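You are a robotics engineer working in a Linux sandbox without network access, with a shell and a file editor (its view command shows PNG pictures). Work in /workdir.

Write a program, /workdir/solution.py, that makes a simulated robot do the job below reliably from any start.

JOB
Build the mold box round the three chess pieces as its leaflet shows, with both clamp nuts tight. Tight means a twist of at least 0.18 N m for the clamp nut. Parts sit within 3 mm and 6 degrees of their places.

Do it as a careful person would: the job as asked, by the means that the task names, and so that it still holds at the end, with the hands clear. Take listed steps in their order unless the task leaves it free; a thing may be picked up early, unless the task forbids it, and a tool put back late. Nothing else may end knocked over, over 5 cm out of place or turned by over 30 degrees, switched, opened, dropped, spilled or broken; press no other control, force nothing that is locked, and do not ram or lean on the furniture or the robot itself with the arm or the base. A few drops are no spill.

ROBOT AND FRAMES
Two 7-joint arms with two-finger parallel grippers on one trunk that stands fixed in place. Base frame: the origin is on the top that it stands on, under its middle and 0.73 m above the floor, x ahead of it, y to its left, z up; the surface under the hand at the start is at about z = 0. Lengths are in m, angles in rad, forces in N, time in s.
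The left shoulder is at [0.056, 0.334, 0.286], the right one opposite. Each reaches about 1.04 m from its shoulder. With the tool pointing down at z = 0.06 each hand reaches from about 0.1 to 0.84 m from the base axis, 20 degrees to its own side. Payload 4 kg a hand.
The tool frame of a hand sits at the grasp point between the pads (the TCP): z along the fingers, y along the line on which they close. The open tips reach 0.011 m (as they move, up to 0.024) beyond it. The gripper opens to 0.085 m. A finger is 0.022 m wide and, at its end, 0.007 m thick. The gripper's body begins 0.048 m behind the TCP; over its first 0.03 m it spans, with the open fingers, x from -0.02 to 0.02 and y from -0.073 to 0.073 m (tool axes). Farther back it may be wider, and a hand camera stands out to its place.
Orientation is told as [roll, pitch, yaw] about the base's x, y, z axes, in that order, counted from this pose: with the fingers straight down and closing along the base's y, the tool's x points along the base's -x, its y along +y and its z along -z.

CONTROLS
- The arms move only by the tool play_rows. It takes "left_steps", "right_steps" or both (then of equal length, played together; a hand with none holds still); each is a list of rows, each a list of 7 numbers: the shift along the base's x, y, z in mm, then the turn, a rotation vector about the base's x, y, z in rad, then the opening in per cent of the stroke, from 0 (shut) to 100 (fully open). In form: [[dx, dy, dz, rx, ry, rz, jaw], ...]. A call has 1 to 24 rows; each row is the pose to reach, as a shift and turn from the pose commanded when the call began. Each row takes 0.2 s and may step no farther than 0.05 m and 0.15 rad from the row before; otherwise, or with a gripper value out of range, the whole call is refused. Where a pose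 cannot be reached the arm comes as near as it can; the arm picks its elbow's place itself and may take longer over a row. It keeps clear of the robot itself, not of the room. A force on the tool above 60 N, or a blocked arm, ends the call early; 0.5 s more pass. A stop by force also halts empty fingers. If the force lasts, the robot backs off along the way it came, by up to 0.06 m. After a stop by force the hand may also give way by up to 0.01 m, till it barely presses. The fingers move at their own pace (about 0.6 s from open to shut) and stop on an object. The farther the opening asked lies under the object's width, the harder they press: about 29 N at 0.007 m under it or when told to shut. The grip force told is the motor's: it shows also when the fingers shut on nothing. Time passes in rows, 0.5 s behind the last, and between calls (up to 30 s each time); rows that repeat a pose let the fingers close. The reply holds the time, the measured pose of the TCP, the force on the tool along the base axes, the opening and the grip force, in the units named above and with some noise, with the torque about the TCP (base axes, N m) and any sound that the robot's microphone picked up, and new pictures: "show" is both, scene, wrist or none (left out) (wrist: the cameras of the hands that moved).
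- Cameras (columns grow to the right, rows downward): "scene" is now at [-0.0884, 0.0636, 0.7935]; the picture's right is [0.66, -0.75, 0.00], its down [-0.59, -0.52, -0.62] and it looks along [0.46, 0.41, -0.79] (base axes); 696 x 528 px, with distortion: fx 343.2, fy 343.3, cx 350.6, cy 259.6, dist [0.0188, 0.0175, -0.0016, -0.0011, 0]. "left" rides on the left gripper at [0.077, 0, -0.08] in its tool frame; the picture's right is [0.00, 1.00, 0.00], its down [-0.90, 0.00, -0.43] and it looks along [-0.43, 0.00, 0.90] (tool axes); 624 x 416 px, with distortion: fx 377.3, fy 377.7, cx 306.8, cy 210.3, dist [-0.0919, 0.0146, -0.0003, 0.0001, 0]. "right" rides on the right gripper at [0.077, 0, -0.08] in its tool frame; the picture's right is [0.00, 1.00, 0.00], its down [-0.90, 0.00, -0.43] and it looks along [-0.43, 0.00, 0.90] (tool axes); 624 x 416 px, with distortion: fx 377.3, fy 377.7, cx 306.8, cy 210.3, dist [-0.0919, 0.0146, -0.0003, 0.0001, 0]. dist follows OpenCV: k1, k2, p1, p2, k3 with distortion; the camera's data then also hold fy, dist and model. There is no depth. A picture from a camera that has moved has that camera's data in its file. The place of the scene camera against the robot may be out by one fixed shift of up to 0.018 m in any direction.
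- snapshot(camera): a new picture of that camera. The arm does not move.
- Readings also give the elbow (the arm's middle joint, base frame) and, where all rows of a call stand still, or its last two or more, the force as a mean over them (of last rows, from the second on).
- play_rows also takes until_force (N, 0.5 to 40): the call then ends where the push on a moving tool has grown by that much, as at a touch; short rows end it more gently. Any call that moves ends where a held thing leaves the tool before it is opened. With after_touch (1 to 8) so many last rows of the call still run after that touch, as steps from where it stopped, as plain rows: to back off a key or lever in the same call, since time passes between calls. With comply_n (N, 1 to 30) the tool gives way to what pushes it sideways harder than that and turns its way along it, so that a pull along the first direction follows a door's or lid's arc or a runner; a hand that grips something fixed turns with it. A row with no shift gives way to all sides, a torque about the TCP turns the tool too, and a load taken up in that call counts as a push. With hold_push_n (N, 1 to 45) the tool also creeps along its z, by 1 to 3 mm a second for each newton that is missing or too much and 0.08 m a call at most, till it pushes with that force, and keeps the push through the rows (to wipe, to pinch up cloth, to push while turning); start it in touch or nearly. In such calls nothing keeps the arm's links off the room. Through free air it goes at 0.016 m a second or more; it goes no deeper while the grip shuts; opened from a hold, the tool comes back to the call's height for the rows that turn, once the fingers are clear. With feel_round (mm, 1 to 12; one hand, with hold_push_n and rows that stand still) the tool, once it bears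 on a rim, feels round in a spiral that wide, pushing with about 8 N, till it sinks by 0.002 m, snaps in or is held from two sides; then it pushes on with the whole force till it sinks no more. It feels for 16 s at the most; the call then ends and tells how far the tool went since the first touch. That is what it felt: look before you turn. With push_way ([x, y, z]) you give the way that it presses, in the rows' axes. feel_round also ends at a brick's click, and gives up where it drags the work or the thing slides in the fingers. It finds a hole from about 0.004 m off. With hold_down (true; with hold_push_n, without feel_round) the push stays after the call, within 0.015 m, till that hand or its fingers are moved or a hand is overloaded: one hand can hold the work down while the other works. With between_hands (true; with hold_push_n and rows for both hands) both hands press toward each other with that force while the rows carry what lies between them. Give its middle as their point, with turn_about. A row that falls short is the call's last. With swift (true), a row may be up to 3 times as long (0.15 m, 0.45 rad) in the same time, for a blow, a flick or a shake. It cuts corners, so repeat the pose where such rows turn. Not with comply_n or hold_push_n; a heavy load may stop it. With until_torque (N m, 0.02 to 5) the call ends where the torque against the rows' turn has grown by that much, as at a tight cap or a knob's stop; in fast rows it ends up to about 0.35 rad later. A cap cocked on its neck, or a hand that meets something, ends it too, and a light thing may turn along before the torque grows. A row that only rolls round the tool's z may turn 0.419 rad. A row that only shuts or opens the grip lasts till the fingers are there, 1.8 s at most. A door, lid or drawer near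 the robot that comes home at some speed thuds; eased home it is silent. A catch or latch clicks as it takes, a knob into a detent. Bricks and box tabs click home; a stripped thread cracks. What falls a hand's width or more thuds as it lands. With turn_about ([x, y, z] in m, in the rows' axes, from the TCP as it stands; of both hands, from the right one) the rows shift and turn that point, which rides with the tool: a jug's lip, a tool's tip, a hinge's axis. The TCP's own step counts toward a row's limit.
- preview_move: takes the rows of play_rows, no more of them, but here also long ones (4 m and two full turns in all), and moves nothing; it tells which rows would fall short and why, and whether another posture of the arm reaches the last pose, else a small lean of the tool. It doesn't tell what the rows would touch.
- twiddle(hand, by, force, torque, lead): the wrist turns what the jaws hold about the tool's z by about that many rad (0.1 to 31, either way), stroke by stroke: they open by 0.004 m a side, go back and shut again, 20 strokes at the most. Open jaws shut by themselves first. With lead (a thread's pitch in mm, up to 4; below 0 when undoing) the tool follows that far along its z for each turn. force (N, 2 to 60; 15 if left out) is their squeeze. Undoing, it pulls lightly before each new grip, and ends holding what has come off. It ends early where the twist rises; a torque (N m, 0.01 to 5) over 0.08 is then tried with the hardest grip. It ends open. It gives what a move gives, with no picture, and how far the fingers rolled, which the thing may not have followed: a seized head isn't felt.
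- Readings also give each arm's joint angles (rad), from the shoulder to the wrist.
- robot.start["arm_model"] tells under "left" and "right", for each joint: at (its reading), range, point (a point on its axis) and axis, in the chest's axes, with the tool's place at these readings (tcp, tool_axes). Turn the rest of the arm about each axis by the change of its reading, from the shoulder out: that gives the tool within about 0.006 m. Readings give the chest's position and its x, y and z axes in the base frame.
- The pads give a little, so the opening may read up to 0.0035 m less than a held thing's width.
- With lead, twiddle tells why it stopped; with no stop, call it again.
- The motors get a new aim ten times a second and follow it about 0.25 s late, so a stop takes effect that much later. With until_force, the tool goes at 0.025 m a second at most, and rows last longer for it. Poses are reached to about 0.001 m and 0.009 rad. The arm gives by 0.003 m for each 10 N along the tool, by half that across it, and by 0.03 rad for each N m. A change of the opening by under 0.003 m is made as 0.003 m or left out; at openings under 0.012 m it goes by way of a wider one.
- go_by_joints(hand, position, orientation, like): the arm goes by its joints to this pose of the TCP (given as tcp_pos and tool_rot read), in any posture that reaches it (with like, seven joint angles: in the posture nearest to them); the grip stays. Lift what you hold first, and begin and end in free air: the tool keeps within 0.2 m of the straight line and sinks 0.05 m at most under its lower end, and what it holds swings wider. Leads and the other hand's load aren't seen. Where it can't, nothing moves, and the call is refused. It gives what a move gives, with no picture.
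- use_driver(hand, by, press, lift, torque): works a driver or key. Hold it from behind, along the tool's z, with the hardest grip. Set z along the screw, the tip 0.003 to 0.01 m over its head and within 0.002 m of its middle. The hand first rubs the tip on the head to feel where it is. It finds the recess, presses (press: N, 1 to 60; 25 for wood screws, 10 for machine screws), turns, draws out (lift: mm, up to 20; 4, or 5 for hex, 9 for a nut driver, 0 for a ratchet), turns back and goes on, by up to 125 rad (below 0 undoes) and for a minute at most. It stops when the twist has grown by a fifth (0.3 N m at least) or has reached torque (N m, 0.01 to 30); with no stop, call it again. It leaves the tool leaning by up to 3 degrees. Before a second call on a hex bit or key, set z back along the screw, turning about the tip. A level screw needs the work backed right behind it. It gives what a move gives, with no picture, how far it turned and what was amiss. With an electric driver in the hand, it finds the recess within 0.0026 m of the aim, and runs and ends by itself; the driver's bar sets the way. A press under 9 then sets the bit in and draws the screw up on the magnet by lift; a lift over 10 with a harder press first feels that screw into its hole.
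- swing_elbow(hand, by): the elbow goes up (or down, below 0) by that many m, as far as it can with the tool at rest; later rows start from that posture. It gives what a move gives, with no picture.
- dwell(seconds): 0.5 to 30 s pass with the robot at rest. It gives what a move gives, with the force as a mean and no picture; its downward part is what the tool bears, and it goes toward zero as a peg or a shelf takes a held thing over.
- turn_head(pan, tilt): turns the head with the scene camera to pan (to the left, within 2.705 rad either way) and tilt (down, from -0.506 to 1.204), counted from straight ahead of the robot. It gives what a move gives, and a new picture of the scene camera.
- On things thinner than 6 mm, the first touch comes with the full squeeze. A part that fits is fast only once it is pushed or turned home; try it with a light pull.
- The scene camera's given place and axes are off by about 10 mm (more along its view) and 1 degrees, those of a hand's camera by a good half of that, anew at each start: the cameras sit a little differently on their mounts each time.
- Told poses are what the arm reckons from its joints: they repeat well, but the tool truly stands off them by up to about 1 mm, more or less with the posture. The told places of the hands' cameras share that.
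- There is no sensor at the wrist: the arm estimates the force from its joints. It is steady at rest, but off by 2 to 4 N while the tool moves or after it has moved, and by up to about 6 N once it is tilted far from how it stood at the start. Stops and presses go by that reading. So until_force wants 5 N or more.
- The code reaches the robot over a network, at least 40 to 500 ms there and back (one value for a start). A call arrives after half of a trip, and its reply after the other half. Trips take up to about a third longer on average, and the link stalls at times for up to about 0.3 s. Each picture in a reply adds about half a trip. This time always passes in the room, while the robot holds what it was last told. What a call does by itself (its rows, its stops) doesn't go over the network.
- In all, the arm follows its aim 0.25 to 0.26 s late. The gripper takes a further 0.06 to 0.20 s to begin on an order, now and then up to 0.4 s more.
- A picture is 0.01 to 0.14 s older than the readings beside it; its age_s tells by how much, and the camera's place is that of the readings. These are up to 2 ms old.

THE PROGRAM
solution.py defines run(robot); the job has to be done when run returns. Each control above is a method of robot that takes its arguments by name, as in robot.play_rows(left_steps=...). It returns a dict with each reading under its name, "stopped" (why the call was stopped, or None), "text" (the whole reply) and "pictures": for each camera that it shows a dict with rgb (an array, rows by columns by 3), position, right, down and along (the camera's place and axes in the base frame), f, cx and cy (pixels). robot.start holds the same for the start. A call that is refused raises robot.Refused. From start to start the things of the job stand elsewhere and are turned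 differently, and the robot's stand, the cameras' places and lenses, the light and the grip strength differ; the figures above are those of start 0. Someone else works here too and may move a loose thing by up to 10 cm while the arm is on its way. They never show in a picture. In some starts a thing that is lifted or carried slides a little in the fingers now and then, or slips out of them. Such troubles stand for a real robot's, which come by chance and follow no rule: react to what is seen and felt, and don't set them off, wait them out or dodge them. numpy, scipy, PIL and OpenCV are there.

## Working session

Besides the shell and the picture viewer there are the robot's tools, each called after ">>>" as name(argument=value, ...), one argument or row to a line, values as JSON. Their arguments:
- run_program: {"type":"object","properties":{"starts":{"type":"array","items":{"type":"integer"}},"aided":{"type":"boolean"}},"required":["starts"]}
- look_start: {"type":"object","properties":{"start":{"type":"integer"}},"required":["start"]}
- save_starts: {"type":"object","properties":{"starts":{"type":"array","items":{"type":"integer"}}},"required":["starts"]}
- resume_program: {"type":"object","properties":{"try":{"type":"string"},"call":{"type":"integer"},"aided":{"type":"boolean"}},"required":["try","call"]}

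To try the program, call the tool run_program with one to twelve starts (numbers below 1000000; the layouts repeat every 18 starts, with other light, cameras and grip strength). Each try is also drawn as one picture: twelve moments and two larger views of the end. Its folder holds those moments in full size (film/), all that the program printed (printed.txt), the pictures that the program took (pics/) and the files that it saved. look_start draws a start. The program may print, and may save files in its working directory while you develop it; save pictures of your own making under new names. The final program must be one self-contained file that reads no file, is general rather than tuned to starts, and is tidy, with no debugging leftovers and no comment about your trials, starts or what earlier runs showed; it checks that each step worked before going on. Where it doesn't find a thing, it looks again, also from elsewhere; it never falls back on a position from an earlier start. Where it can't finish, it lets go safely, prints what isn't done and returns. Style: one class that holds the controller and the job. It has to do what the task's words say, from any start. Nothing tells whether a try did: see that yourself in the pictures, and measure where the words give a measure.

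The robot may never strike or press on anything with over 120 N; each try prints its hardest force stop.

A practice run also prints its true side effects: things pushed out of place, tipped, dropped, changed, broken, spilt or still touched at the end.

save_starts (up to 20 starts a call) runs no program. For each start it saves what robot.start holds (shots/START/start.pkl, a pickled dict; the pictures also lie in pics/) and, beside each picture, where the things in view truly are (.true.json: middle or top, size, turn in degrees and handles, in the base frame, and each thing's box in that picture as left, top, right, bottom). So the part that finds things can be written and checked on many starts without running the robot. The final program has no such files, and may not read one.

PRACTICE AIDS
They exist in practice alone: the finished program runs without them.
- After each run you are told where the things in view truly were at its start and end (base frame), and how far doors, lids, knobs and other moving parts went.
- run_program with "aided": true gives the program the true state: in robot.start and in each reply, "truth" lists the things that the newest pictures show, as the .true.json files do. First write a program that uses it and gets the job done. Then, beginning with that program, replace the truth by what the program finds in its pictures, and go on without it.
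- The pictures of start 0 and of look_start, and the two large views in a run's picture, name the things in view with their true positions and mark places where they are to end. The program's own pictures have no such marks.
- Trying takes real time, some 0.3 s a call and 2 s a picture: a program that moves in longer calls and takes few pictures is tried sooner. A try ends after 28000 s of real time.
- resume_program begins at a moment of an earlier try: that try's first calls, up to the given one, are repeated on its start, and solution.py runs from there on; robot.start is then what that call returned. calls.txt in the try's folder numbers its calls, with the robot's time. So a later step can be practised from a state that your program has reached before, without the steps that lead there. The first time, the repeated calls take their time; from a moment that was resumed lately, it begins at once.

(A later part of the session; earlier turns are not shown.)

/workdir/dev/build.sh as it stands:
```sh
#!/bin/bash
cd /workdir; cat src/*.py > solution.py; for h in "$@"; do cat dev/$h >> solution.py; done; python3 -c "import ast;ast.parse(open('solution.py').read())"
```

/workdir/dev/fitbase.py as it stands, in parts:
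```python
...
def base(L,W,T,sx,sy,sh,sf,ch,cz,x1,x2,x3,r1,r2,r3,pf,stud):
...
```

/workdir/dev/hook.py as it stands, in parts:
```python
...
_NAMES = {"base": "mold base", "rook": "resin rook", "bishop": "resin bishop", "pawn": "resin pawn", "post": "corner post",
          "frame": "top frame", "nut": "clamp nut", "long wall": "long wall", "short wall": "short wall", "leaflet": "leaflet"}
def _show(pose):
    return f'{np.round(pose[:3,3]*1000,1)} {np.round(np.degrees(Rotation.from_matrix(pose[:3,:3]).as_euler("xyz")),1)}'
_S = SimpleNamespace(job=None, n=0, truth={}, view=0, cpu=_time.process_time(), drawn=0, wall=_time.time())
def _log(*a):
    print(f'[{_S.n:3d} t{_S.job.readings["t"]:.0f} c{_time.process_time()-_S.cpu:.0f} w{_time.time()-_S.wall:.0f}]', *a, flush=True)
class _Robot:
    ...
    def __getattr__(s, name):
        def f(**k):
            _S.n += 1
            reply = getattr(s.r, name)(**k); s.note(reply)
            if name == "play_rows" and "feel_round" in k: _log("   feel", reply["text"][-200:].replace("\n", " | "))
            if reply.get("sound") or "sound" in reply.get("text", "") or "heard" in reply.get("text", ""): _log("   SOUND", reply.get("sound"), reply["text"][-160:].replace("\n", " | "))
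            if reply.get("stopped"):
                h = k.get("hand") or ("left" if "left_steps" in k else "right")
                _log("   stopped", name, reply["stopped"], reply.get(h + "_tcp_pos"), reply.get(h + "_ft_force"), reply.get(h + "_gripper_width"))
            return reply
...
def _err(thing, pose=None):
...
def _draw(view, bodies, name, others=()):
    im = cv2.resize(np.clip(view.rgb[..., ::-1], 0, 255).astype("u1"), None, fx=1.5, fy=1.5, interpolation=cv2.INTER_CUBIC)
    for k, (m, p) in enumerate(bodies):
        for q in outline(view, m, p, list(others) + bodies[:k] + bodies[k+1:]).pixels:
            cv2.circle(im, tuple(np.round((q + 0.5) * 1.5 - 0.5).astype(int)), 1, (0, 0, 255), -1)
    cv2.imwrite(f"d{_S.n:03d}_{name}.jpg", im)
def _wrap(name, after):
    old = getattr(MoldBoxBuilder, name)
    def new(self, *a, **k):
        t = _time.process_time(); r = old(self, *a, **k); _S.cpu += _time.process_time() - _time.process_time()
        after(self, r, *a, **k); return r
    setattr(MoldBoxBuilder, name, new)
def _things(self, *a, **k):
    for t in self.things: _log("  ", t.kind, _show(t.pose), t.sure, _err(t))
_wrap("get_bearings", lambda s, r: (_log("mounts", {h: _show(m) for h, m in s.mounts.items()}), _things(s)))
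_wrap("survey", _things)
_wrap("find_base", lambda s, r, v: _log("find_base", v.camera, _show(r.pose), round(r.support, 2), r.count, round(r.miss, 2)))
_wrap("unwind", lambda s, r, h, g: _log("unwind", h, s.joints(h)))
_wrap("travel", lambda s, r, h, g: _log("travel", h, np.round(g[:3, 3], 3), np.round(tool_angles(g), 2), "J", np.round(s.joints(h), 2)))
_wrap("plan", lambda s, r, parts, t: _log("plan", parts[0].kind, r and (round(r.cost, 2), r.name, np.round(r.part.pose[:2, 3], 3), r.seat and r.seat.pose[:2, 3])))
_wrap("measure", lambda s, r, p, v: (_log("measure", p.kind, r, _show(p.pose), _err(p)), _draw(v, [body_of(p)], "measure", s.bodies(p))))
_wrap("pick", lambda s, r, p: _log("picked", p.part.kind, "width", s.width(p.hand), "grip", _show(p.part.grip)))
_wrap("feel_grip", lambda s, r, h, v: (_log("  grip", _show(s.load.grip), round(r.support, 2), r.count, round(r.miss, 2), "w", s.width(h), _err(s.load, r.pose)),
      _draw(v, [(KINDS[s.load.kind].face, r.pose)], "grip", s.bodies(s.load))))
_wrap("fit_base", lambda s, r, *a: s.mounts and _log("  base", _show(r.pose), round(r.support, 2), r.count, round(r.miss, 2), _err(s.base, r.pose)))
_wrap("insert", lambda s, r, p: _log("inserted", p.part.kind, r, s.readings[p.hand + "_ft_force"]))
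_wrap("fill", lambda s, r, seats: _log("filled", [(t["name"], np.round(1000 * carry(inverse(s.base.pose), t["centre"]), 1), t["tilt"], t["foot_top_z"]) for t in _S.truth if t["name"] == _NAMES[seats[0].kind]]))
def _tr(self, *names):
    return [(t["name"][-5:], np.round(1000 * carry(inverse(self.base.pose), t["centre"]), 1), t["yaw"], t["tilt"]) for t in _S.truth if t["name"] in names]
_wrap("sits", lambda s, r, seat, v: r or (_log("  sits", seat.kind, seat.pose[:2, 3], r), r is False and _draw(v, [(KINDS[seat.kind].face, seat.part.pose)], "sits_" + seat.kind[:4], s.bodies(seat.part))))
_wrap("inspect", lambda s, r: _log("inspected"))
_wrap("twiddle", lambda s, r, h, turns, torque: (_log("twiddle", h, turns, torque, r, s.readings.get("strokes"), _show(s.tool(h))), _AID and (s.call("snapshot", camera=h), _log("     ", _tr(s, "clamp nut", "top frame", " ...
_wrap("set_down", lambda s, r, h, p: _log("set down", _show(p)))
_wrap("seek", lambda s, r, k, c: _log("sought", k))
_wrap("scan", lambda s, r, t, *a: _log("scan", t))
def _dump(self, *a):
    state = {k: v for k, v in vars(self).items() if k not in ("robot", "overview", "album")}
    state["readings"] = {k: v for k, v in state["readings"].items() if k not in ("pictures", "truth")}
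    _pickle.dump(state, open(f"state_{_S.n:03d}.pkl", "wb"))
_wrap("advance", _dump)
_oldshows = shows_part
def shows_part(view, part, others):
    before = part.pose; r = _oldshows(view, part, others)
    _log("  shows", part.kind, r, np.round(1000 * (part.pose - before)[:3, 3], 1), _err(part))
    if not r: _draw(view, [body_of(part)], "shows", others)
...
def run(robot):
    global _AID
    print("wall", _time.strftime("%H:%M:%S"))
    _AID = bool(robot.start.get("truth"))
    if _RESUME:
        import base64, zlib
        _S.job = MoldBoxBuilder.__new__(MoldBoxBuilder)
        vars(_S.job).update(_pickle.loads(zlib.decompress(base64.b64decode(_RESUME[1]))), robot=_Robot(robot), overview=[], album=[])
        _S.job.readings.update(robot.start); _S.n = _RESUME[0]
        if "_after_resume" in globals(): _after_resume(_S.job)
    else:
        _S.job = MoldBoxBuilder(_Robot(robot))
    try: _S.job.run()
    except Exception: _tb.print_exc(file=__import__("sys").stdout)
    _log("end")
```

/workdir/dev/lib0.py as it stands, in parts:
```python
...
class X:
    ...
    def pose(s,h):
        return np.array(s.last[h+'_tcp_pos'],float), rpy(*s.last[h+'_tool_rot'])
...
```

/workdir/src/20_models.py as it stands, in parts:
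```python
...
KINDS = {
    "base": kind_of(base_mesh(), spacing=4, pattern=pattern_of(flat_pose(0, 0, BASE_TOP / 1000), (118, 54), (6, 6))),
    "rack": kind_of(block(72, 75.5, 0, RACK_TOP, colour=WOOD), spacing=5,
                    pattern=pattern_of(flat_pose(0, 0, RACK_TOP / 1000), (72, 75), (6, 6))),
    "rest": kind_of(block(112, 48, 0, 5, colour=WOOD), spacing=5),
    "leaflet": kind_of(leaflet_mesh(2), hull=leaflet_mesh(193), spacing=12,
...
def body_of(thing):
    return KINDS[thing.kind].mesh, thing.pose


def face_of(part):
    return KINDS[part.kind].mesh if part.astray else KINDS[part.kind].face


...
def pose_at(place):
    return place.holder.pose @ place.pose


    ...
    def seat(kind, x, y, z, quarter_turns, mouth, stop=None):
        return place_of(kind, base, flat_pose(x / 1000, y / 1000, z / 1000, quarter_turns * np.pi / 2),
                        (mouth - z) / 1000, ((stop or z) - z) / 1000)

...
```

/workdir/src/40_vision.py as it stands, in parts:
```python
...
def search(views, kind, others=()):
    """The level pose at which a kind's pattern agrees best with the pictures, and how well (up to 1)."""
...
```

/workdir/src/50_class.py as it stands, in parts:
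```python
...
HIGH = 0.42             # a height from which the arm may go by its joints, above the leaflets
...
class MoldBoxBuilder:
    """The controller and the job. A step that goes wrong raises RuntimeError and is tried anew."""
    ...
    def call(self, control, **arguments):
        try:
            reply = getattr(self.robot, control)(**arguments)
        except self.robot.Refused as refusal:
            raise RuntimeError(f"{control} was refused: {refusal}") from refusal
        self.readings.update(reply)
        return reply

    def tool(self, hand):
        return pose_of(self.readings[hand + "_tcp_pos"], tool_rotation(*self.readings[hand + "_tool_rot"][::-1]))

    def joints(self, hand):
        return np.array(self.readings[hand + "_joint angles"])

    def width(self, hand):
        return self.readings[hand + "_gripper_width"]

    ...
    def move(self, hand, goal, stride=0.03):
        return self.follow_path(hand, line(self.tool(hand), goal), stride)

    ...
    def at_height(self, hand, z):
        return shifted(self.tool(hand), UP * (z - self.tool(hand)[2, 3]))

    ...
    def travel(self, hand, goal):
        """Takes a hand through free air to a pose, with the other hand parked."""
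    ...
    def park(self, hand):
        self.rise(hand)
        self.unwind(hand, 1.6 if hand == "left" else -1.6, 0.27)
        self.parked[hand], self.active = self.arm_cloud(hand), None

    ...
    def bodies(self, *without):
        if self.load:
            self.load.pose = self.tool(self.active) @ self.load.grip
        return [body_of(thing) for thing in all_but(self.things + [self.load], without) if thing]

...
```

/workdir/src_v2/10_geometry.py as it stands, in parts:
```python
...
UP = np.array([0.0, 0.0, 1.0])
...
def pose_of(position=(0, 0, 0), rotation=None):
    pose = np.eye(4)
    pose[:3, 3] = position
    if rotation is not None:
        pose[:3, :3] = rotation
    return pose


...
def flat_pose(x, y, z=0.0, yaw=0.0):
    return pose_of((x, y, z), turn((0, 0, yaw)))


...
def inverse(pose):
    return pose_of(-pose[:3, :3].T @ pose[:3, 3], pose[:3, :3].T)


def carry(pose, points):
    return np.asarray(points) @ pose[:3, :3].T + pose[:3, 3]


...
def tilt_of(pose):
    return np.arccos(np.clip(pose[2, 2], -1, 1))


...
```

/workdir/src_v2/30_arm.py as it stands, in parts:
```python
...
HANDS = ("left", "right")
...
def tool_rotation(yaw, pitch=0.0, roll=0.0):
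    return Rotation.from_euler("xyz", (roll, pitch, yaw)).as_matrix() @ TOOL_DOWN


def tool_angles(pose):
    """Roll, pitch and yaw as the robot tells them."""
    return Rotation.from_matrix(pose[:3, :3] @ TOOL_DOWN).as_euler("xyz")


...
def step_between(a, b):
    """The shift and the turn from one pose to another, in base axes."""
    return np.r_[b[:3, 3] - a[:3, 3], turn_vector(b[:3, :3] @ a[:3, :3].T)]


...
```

View /workdir/shots/1/pics/000_scene.png

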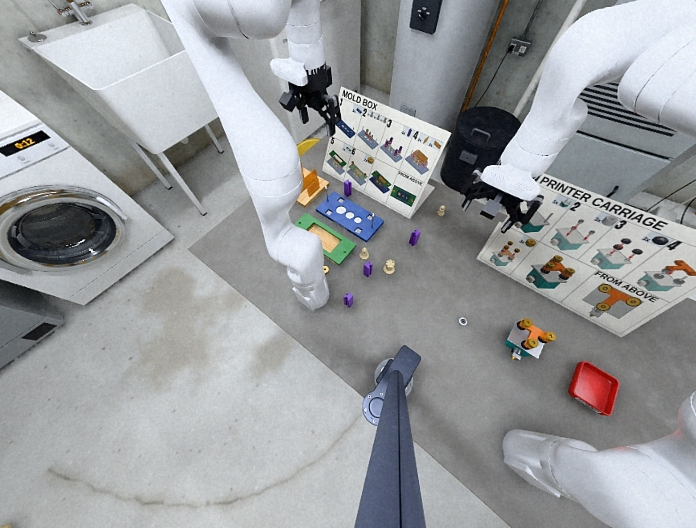

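```bash
cd /workdir; python3 - <<'EOF'
s=open('dev/hook.py').read()
a=s.index('_wrap("get_bearings"'); b=s.index('def _dump(')
s=s[:a]+'''_wrap("get_bearings", lambda s, r: (_log("mounts", {h: _show(m) for h, m in s.mounts.items()}), _things(s)))
_wrap("survey", _things)
_wrap("find_base", lambda s, r, v: _log("find_base", v.camera, _show(r.pose), round(r.support, 2), r.count, round(r.miss, 2)))
_wrap("unwind", lambda s, r, h, *a: _log("unwind", h, np.round(s.joints(h), 2)))
_wrap("swing", lambda s, r, h, *a: r or _log("SWING refused", h, a))
_wrap("travel", lambda s, r, h, g: _log("travel", h, np.round(g[:3, 3], 3), np.round(tool_angles(g), 2), "J", np.round(s.joints(h), 2)))
def _say(p):
    if not p: return "NONE"
    a, b = p.part.pose @ p.grasp, p.place.holder.pose @ p.way @ p.grasp
    return f"{p.part.kind} {p.part.pose[:2, 3].round(3)} {p.cost:.2f} {p.hand} lean {np.degrees(np.arccos(-a[2,2])):.0f}/{np.degrees(np.arccos(-b[2,2])):.0f} w{p.width*1000:.0f} -> {p.place.holder.kind} {pose_at(p.place)[:3,3].round(3)} tilt {np.degrees(tilt_of(p.place.pose)):.0f}"
_wrap("plan_for", lambda s, r, *a: _log("plan", _say(r)))
_wrap("approach", lambda s, r, *a: _log("approached", _say(r)))
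_wrap("measure", lambda s, r, p, v: (_log("measure", p.kind, r, _show(p.pose), _err(p)), _draw(v, [body_of(p)], "measure", s.bodies(p))))
_wrap("pick", lambda s, r, p: _log("picked", p.part.kind, "width", s.width(p.hand), "grip", _show(p.part.grip)))
_wrap("feel_grip", lambda s, r, h, v: (_log("  grip", _show(s.load.grip), round(r.support, 2), r.count, round(r.miss, 2), "w", s.width(h), _err(s.load, r.pose)),
      _draw(v, [(face_of(s.load), r.pose)], "grip", s.bodies(s.load))))
_wrap("track", lambda s, r, h, *a: _log("  track", h.kind, r, _show(h.pose), _err(h)))
_wrap("insert", lambda s, r, h, p, w: _log("inserted", p.kind, p.holder.kind, s.readings[h + "_ft_force"]))
_wrap("fill", lambda s, r, seats: _AID and _log("filled", [(t["name"], np.round(1000 * carry(inverse(s.base.pose), t["centre"]), 1), t["tilt"], t["foot_top_z"]) for t in _S.truth if t["name"] == _NAMES[seats[0].kind]]))
def _tr(self, *names):
    return [(t["name"][-5:], np.round(1000 * carry(inverse(self.base.pose), t["centre"]), 1).tolist(), t["yaw"], t["tilt"]) for t in _S.truth if t["name"] in names]
_wrap("sits", lambda s, r, seat, v: r or (_log("  sits", seat.kind, seat.pose[:2, 3], r), r is False and _draw(v, [(KINDS[seat.kind].face, seat.part.pose)], "sits_" + seat.kind[:4], s.bodies(seat.part))))
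_wrap("inspect", lambda s, r: _log("inspected"))
_wrap("twiddle", lambda s, r, h, turns, torque: (_log("twiddle", h, turns, torque, r, _show(s.tool(h))), _AID and (s.call("snapshot", camera=h), _log("     ", _tr(s, "clamp nut", "top frame", "mold base")))))
_wrap("deliver", lambda s, r, h, p, w: _log("delivered", p.kind, p.holder.kind, _show(pose_at(p))))
_wrap("seek", lambda s, r, k: _log("sought", k))
_wrap("examine", lambda s, r, names, spots, *a: _log("examined", names, spots[16].round(3)))
_wrap("settle", lambda s, r, name, pose: _log("SETTLE", name, _show(pose), "astray" * s.things[-1].astray, _err(s.things[-1])))
_wrap("forget", lambda s, r, p: _log("  forget", p.kind, p.pose[:3, 3].round(3)))
'''+s[b:]
s=s.replace('''            if name == "play_rows" and "feel_round"''','''            if name == "twiddle": _log("   tw", k["by"], reply.get("fingers rolled"), reply.get("strokes"))
            if name == "play_rows" and "feel_round"''')
s=s.replace('    _log("end")\n','''    _log("end")
''')
open('dev/hook.py','w').write(s)
EOF
cat > dev/keep.py <<'EOF'

import re
def _run(self):
    for hand in HANDS:
        self.move(hand, self.at_height(hand, HIGH)); self.park(hand)
    self.things = [self.base]; self.base.pose = flat_pose(0.6, -0.6)
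    col = self.arms["left"].points[0] * [1, 1, 0]
    for hand in ("left", "right"):
      for bearing in (0.3, -1.3) if hand == "left" else (0.0, -1.0):
        out = np.array([np.cos(bearing), np.sin(bearing), 0])
        for cam in (0, np.pi):
          for az in (0, 0.7, -0.7):
            row = []
            for lean in (0, 10, 20, 30, 40, 50, 60):
                # the wrist lies toward bearing + az
                R = tool_rotation(bearing + az + cam, np.radians(lean) * (1 if cam == 0 else -1))
                far = pose_of(col + 0.27 * out + 0.2 * UP, R)
                if lean == 0:
                    try: self.travel(hand, far)
                    except RuntimeError as t: print(t)
                cell = []
                for z in (0.025, 0.06, 0.15):
                    poses = [far, pose_of(col + 0.22 * out + z * UP, R), pose_of(col + 0.06 * out + z * UP, R)]
                    rows = [[*map(float, step_between(self.tool(hand), p) * [1000, 1000, 1000, 1, 1, 1]), 50.0] for p in poses]
                    t = self.robot.preview_move(**{hand + "_steps": rows})["text"]
                    m = re.search(r"\(row (\d): ([^;]*); short by ([\d.]+) m and ([\d.]+)", t)
                    cell.append("ok" if not m else f"{'' if m[1]=='3' else 'R'+m[1]+':'}{60 + 1000 * float(m[3]):.0f}{m[2].split()[-1][0]}" + ("*" if float(m[4]) > 0.05 else ""))
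                row.append("/".join(cell))
            print(hand, bearing, "cam", "up" if R[2, 0] > 0 else "low", "wrist", (-R[:2, 2]).round(1), " | ".join(row), flush=True)
MoldBoxBuilder.run = _run
EOF
dev/build.sh hook.py keep.py && echo ok
```

```text
ok
```

```bash
cd /workdir && ls && wc -l src/*.py && cat dev/build.sh && cat dev/keep.py
```

```text
dev
pics
runs
shots
solution.py
src
src_v1
src_v2
start0
v
    17 src/00_head.py
   141 src/10_geometry.py
   224 src/20_models.py
   204 src/30_arm.py
   475 src/40_vision.py
   921 src/50_class.py
  1982 total
#!/bin/bash
cd /workdir; cat src/*.py > solution.py; for h in "$@"; do cat dev/$h >> solution.py; done; python3 -c "import ast;ast.parse(open('solution.py').read())"

import re
def _run(self):
    for hand in HANDS:
        self.move(hand, self.at_height(hand, HIGH)); self.park(hand)
    self.things = [self.base]; self.base.pose = flat_pose(0.6, -0.6)
    col = self.arms["left"].points[0] * [1, 1, 0]
    for hand in ("left", "right"):
      for bearing in (0.3, -1.3) if hand == "left" else (0.0, -1.0):
        out = np.array([np.cos(bearing), np.sin(bearing), 0])
        for cam in (0, np.pi):
          for az in (0, 0.7, -0.7):
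            row = []
            for lean in (0, 10, 20, 30, 40, 50, 60):
                # the wrist lies toward bearing + az
                R = tool_rotation(bearing + az + cam, np.radians(lean) * (1 if cam == 0 else -1))
                far = pose_of(col + 0.27 * out + 0.2 * UP, R)
                if lean == 0:
                    try: self.travel(hand, far)
                    except RuntimeError as t: print(t)
                cell = []
                for z in (0.025, 0.06, 0.15):
                    poses = [far, pose_of(col + 0.22 * out + z * UP, R), pose_of(col + 0.06 * out + z * UP, R)]
                    rows = [[*map(float, step_between(self.tool(hand), p) * [1000, 1000, 1000, 1, 1, 1]), 50.0] for p in poses]
                    t = self.robot.preview_move(**{hand + "_steps": rows})["text"]
                    m = re.search(r"\(row (\d): ([^;]*); short by ([\d.]+) m and ([\d.]+)", t)
                    cell.append("ok" if not m else f"{'' if m[1]=='3' else 'R'+m[1]+':'}{60 + 1000 * float(m[3]):.0f}{m[2].split()[-1][0]}" + ("*" if float(m[4]) > 0.05 else ""))
                row.append("/".join(cell))
            print(hand, bearing, "cam", "up" if R[2, 0] > 0 else "low", "wrist", (-R[:2, 2]).round(1), " | ".join(row), flush=True)
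MoldBoxBuilder.run = _run
```

>>> run_program(
  starts=[5],
  aided=true,
)

```text
start 5: the program ran to its end; ended at 326 s after 560 calls; force stops 0; side effects: none; picture: runs/016_start5/film.png
truly, at the start (base frame, m): mold base middle [0.373, 0.052, 0.049], turned -105.0 degrees; resin rook middle [0.437, -0.29, 0.025], turned 94.0 degrees; resin bishop middle [0.359, -0.188, 0.028], turned -122.0 degrees; resin pawn middle [0.232, -0.243, 0.022], turned -52.0 degrees; corner post middle [0.279, -0.209, 0.035], turned -24.0 degrees; corner post middle [0.259, -0.105, 0.035], turned 97.0 degrees; corner post middle [0.49, -0.201, 0.035], turned -134.0 degrees; corner post middle [0.251, -0.147, 0.035], turned 60.0 degrees; long wall middle [0.375, 0.325, 0.035], turned 0.0 degrees; long wall middle [0.375, 0.245, 0.035], turned 0.0 degrees; short wall middle [0.375, 0.285, 0.035], turned 0.0 degrees; short wall middle [0.375, 0.205, 0.035], turned 0.0 degrees; top frame middle [0.184, 0.054, 0.016], turned -97.0 degrees; clamp nut middle [0.213, 0.243, 0.007], turned 29.0 degrees; clamp nut middle [0.185, 0.326, 0.007], turned 1.0 degrees; leaflet middle [0.582, 0.063, 0.133], turned -94.0 degrees
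truly, at the end (base frame, m): mold base middle [0.373, 0.052, 0.049], turned -105.0 degrees; resin rook middle [0.437, -0.29, 0.025], turned 94.0 degrees; resin bishop middle [0.359, -0.188, 0.028], turned -122.0 degrees; resin pawn middle [0.232, -0.243, 0.022], turned -52.0 degrees; corner post middle [0.279, -0.209, 0.035], turned -24.0 degrees; corner post middle [0.259, -0.105, 0.035], turned 97.0 degrees; corner post middle [0.49, -0.201, 0.035], turned -134.0 degrees; corner post middle [0.251, -0.147, 0.035], turned 60.0 degrees; long wall middle [0.375, 0.325, 0.035], turned 0.0 degrees; long wall middle [0.375, 0.245, 0.035], turned 0.0 degrees; short wall middle [0.375, 0.285, 0.035], turned 0.0 degrees; short wall middle [0.375, 0.205, 0.035], turned 0.0 degrees; top frame middle [0.184, 0.054, 0.016], turned -97.0 degrees; clamp nut middle [0.213, 0.243, 0.007], turned 29.0 degrees; clamp nut middle [0.185, 0.326, 0.007], turned 1.0 degrees; leaflet middle [0.582, 0.063, 0.133], turned -94.0 degrees
*/R1:211s* | R1:250s*/R1:250s*/R1:250s* | R1:280s*/R1:280s*/R1:280s*
[379 t245 c6 w265] unwind right [ 1.14  0.2  -0.06  1.28  0.01  1.67 -0.01]
[380 t246 c6 w266] unwind right [ 1.14  0.2  -0.06  1.28  0.01  1.67 -0.01]
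[381 t248 c6 w268] unwind right [ 1.14  0.2  -0.06  1.28  0.01  1.67 -0.01]
the right hand found no way
right 0.0 cam low wrist [0.7 0.6] R1:77s/R1:77s/R1:77s | R1:141s*/R1:141s*/R1:141s* | R1:191s*/R1:191s*/R1:191s* | R1:234s*/R1:234s*/R1:234s* | R1:270s*/R1:270s*/R1:270s* | R1:298s*/R1:298s*/R1:298s* | R1:319s*/R1:319s*/R1:319s*
[403 t255 c6 w280] unwind right [ 1.14  0.2  -0.06  1.28  0.01  1.67 -0.01]
[404 t256 c7 w281] unwind right [ 1.14  0.2  -0.06  1.28  0.01  1.67 -0.01]
[405 t258 c7 w282] unwind right [ 1.14  0.2  -0.06  1.28  0.01  1.67 -0.01]
the right hand found no way
right 0.0 cam low wrist [ 0.7 -0.6] R1:76s*/R1:76s*/R1:76s* | 98b/98b/101a | 86b/91b/91b | 84b/93b/93b | 84b/94b/94b | 84b/94b/94b | 85b/92b/93b
[427 t267 c7 w298] travel right [0.206 0.103 0.2  ] [ 0.  0. -1.] J [ 1.1   0.46 -0.21  1.63  0.11  1.06  0.8 ]
right -1.0 cam up wrist [ 0.5 -0.7] 151b/151b/155a | 132b/132b/136a | 110b/110b/115a | 89b/89b/92a | 67b/67b/72a | ok/ok/ok | ok/ok/ok
[449 t276 c7 w308] travel right [0.206 0.103 0.2  ] [ 0.   0.  -0.3] J [ 0.98  0.49 -0.39  1.62  0.21  1.07  1.41]
right -1.0 cam up wrist [ 0.8 -0.3] 134b/135b/135a | 116b/116a/120a | 95b/96b/100a | 86b/94b/94b | 85b/94b/94b | 86b/94b/94b | 87b/94b/94b
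[471 t286 c7 w321] travel right [0.206 0.103 0.2  ] [ 0.   0.  -1.7] J [ 1.21  0.45 -0.05  1.63  0.02  1.06  0.18]
right -1.0 cam up wrist [-0.1 -0.9] 135b/136b/141a | 115b/116a/119a | 101b/101b/109a | 87b/87b/92a | 76b/87b/87b | 77b/87b/87b | R1:60s*/R1:60s*/R1:60s*
[494 t299 c7 w335] travel right [0.206 0.103 0.2  ] [0.   0.   2.14] J [ 1.51  0.46  0.4   1.65 -0.2   1.07 -2.06]
right -1.0 cam low wrist [ 0.5 -0.7] 109a/109b/113a | 94b/94b/96a | 76b/76b/80a | ok/ok/ok | ok/ok/ok | ok/ok/ok | ok/ok/ok
[516 t308 c7 w343] travel right [0.206 0.103 0.2  ] [0.   0.   2.84] J [ 1.4   0.45  0.22  1.64 -0.11  1.06 -1.44]
right -1.0 cam low wrist [ 0.8 -0.3] 106a/100a/110a | 91b/91b/94a | 86b/92b/92b | 85b/92b/92b | 85b/94b/94b | 85b/94b/94b | 86b/92b/92b
[539 t320 c7 w356] travel right [0.206 0.103 0.2  ] [0.   0.   1.44] J [ 1.45  0.46  0.31  1.64 -0.15  1.06 -2.8 ]
right -1.0 cam low wrist [-0.1 -0.9] 106a/104b/110a | 94b/94b/96a | 81b/86b/86a | 77b/87b/87b | 77b/87b/87b | 77b/87b/87b | R1:61s*/R1:61s*/R1:61s*
[560 t320 c7 w365] end
```

```bash
cd /workdir && grep -v '^\[' runs/016_start5/printed.txt
```

```text
wall 23:23:42
left 0.3 cam up wrist [0.8 0.3] R2:82s/219s/165s | 179s/169s/142b | 129s/120s/120b | 94b/94b/96b | 72b/72b/75b | ok/ok/ok | ok/ok/ok
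left 0.3 cam up wrist [0.5 0.7] R2:73s/R2:69s/166s | 195s/184s/128s | 149s/139s/109b | 99s/97s/96b | 87b/96b/96b | 87b/96b/96b | 90b/96b/96b
left 0.3 cam up wrist [ 0.8 -0.3] R2:92s/R2:69s/168s | 197s/182s/128s | 150s/141s/107b | 102s/99s/94b | 85b/95b/95b | 85b/95b/95b | 87b/94b/94b
left 0.3 cam low wrist [0.8 0.3] R2:73s/R2:69s/166s | 185s/175s/118s | 135s/126s/78s | 88s/79s/ok | ok/ok/ok | ok/ok/ok | ok/ok/ok
left 0.3 cam low wrist [0.5 0.7] R2:73s/R2:69s/166s | 195s/185s/128s | 149s/139s/95b | 99s/98s/96b | 87b/96b/96b | 89b/96b/96b | 91b/96b/96b
left 0.3 cam low wrist [ 0.8 -0.3] R2:72s/R2:68s/165s | 194s/179s/125s | 149s/138s/94b | 99s/96s/95b | 85b/95b/95b | 86b/95b/95b | 87b/94b/94b
left -1.3 cam up wrist [ 0.2 -0.8] R2:80s/219s/160s | 179s/169s/141b | 129s/120s/120b | 86b/86b/96b | 66b/66b/74b | ok/ok/ok | ok/ok/ok
left -1.3 cam up wrist [ 0.7 -0.5] R2:80s/R2:63s/159s | 189s/179s/129b | 145s/137s/100s | 98s/93s/99b | 84b/91b/91b | 84b/91b/91b | 86b/91b/91b
left -1.3 cam up wrist [-0.4 -0.8] R2:82s/R2:65s/159s | 190s/179s/128b | 147s/138s/111b | 99s/94s/99b | 183b/168b/86b | 188b/179b/151b | R1:60b*/R1:60b*/R1:60b*
left -1.3 cam low wrist [ 0.2 -0.8] R2:89s/R2:66s/159s | 180s/169s/110s | 130s/124s/79s | 85s/79s/ok | ok/ok/ok | ok/ok/ok | ok/ok/ok
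left -1.3 cam low wrist [ 0.7 -0.5] R2:82s/R2:65s/159s | 189s/179s/119s | 146s/138s/90s | 99s/94s/91b | 84b/93b/91b | 84b/91b/91b | 86b/91b/91b
left -1.3 cam low wrist [-0.4 -0.8] R2:89s/R2:66s/159s | 193s/179s/119s | 148s/139s/88s | 99s/95s/86b | R2:76b/166b/88b | R2:104b/R2:69b/150b | R2:127b/R2:97b/156b
the right hand found no way
right 0.0 cam up wrist [ 0.9 -0. ] R1:78s*/R1:78s*/R1:78s* | R1:101s*/R1:101s*/R1:101s* | R1:117s*/R1:117s*/R1:117s* | R1:129s*/R1:129s*/R1:129s* | R1:137s*/R1:137s*/R1:137s* | R1:141s*/R1:141s*/R1:141s* | R1:144s*/R1:144s*/R1:144s*
the right hand found no way
right 0.0 cam up wrist [0.7 0.6] R1:76s*/R1:76s*/R1:76s* | R1:137s*/R1:137s*/R1:137s* | R1:173s*/R1:173s*/R1:173s* | R1:197s*/R1:197s*/R1:197s* | R1:216s*/R1:216s*/R1:216s* | R1:227s*/R1:227s*/R1:227s* | R1:235s*/R1:235s*/R1:235s*
the right hand found no way
right 0.0 cam up wrist [ 0.7 -0.6] R1:78s*/R1:78s*/R1:78s* | 120b/119b/130a | 104b/104b/111a | 91b/93b/100a | 84b/94b/94b | 84b/94b/94b | 85b/93b/93b
the right hand found no way
right 0.0 cam low wrist [ 0.9 -0. ] R1:76s*/R1:76s*/R1:76s* | R1:113s*/R1:113s*/R1:113s* | R1:148s*/R1:148s*/R1:148s* | R1:179s*/R1:179s*/R1:179s* | R1:211s*/R1:211s*/R1:211s* | R1:250s*/R1:250s*/R1:250s* | R1:280s*/R1:280s*/R1:280s*
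the right hand found no way
right 0.0 cam low wrist [0.7 0.6] R1:77s/R1:77s/R1:77s | R1:141s*/R1:141s*/R1:141s* | R1:191s*/R1:191s*/R1:191s* | R1:234s*/R1:234s*/R1:234s* | R1:270s*/R1:270s*/R1:270s* | R1:298s*/R1:298s*/R1:298s* | R1:319s*/R1:319s*/R1:319s*
the right hand found no way
right 0.0 cam low wrist [ 0.7 -0.6] R1:76s*/R1:76s*/R1:76s* | 98b/98b/101a | 86b/91b/91b | 84b/93b/93b | 84b/94b/94b | 84b/94b/94b | 85b/92b/93b
right -1.0 cam up wrist [ 0.5 -0.7] 151b/151b/155a | 132b/132b/136a | 110b/110b/115a | 89b/89b/92a | 67b/67b/72a | ok/ok/ok | ok/ok/ok
right -1.0 cam up wrist [ 0.8 -0.3] 134b/135b/135a | 116b/116a/120a | 95b/96b/100a | 86b/94b/94b | 85b/94b/94b | 86b/94b/94b | 87b/94b/94b
right -1.0 cam up wrist [-0.1 -0.9] 135b/136b/141a | 115b/116a/119a | 101b/101b/109a | 87b/87b/92a | 76b/87b/87b | 77b/87b/87b | R1:60s*/R1:60s*/R1:60s*
right -1.0 cam low wrist [ 0.5 -0.7] 109a/109b/113a | 94b/94b/96a | 76b/76b/80a | ok/ok/ok | ok/ok/ok | ok/ok/ok | ok/ok/ok
right -1.0 cam low wrist [ 0.8 -0.3] 106a/100a/110a | 91b/91b/94a | 86b/92b/92b | 85b/92b/92b | 85b/94b/94b | 85b/94b/94b | 86b/92b/92b
right -1.0 cam low wrist [-0.1 -0.9] 106a/104b/110a | 94b/94b/96a | 81b/86b/86a | 77b/87b/87b | 77b/87b/87b | 77b/87b/87b | R1:61s*/R1:61s*/R1:61s*
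```

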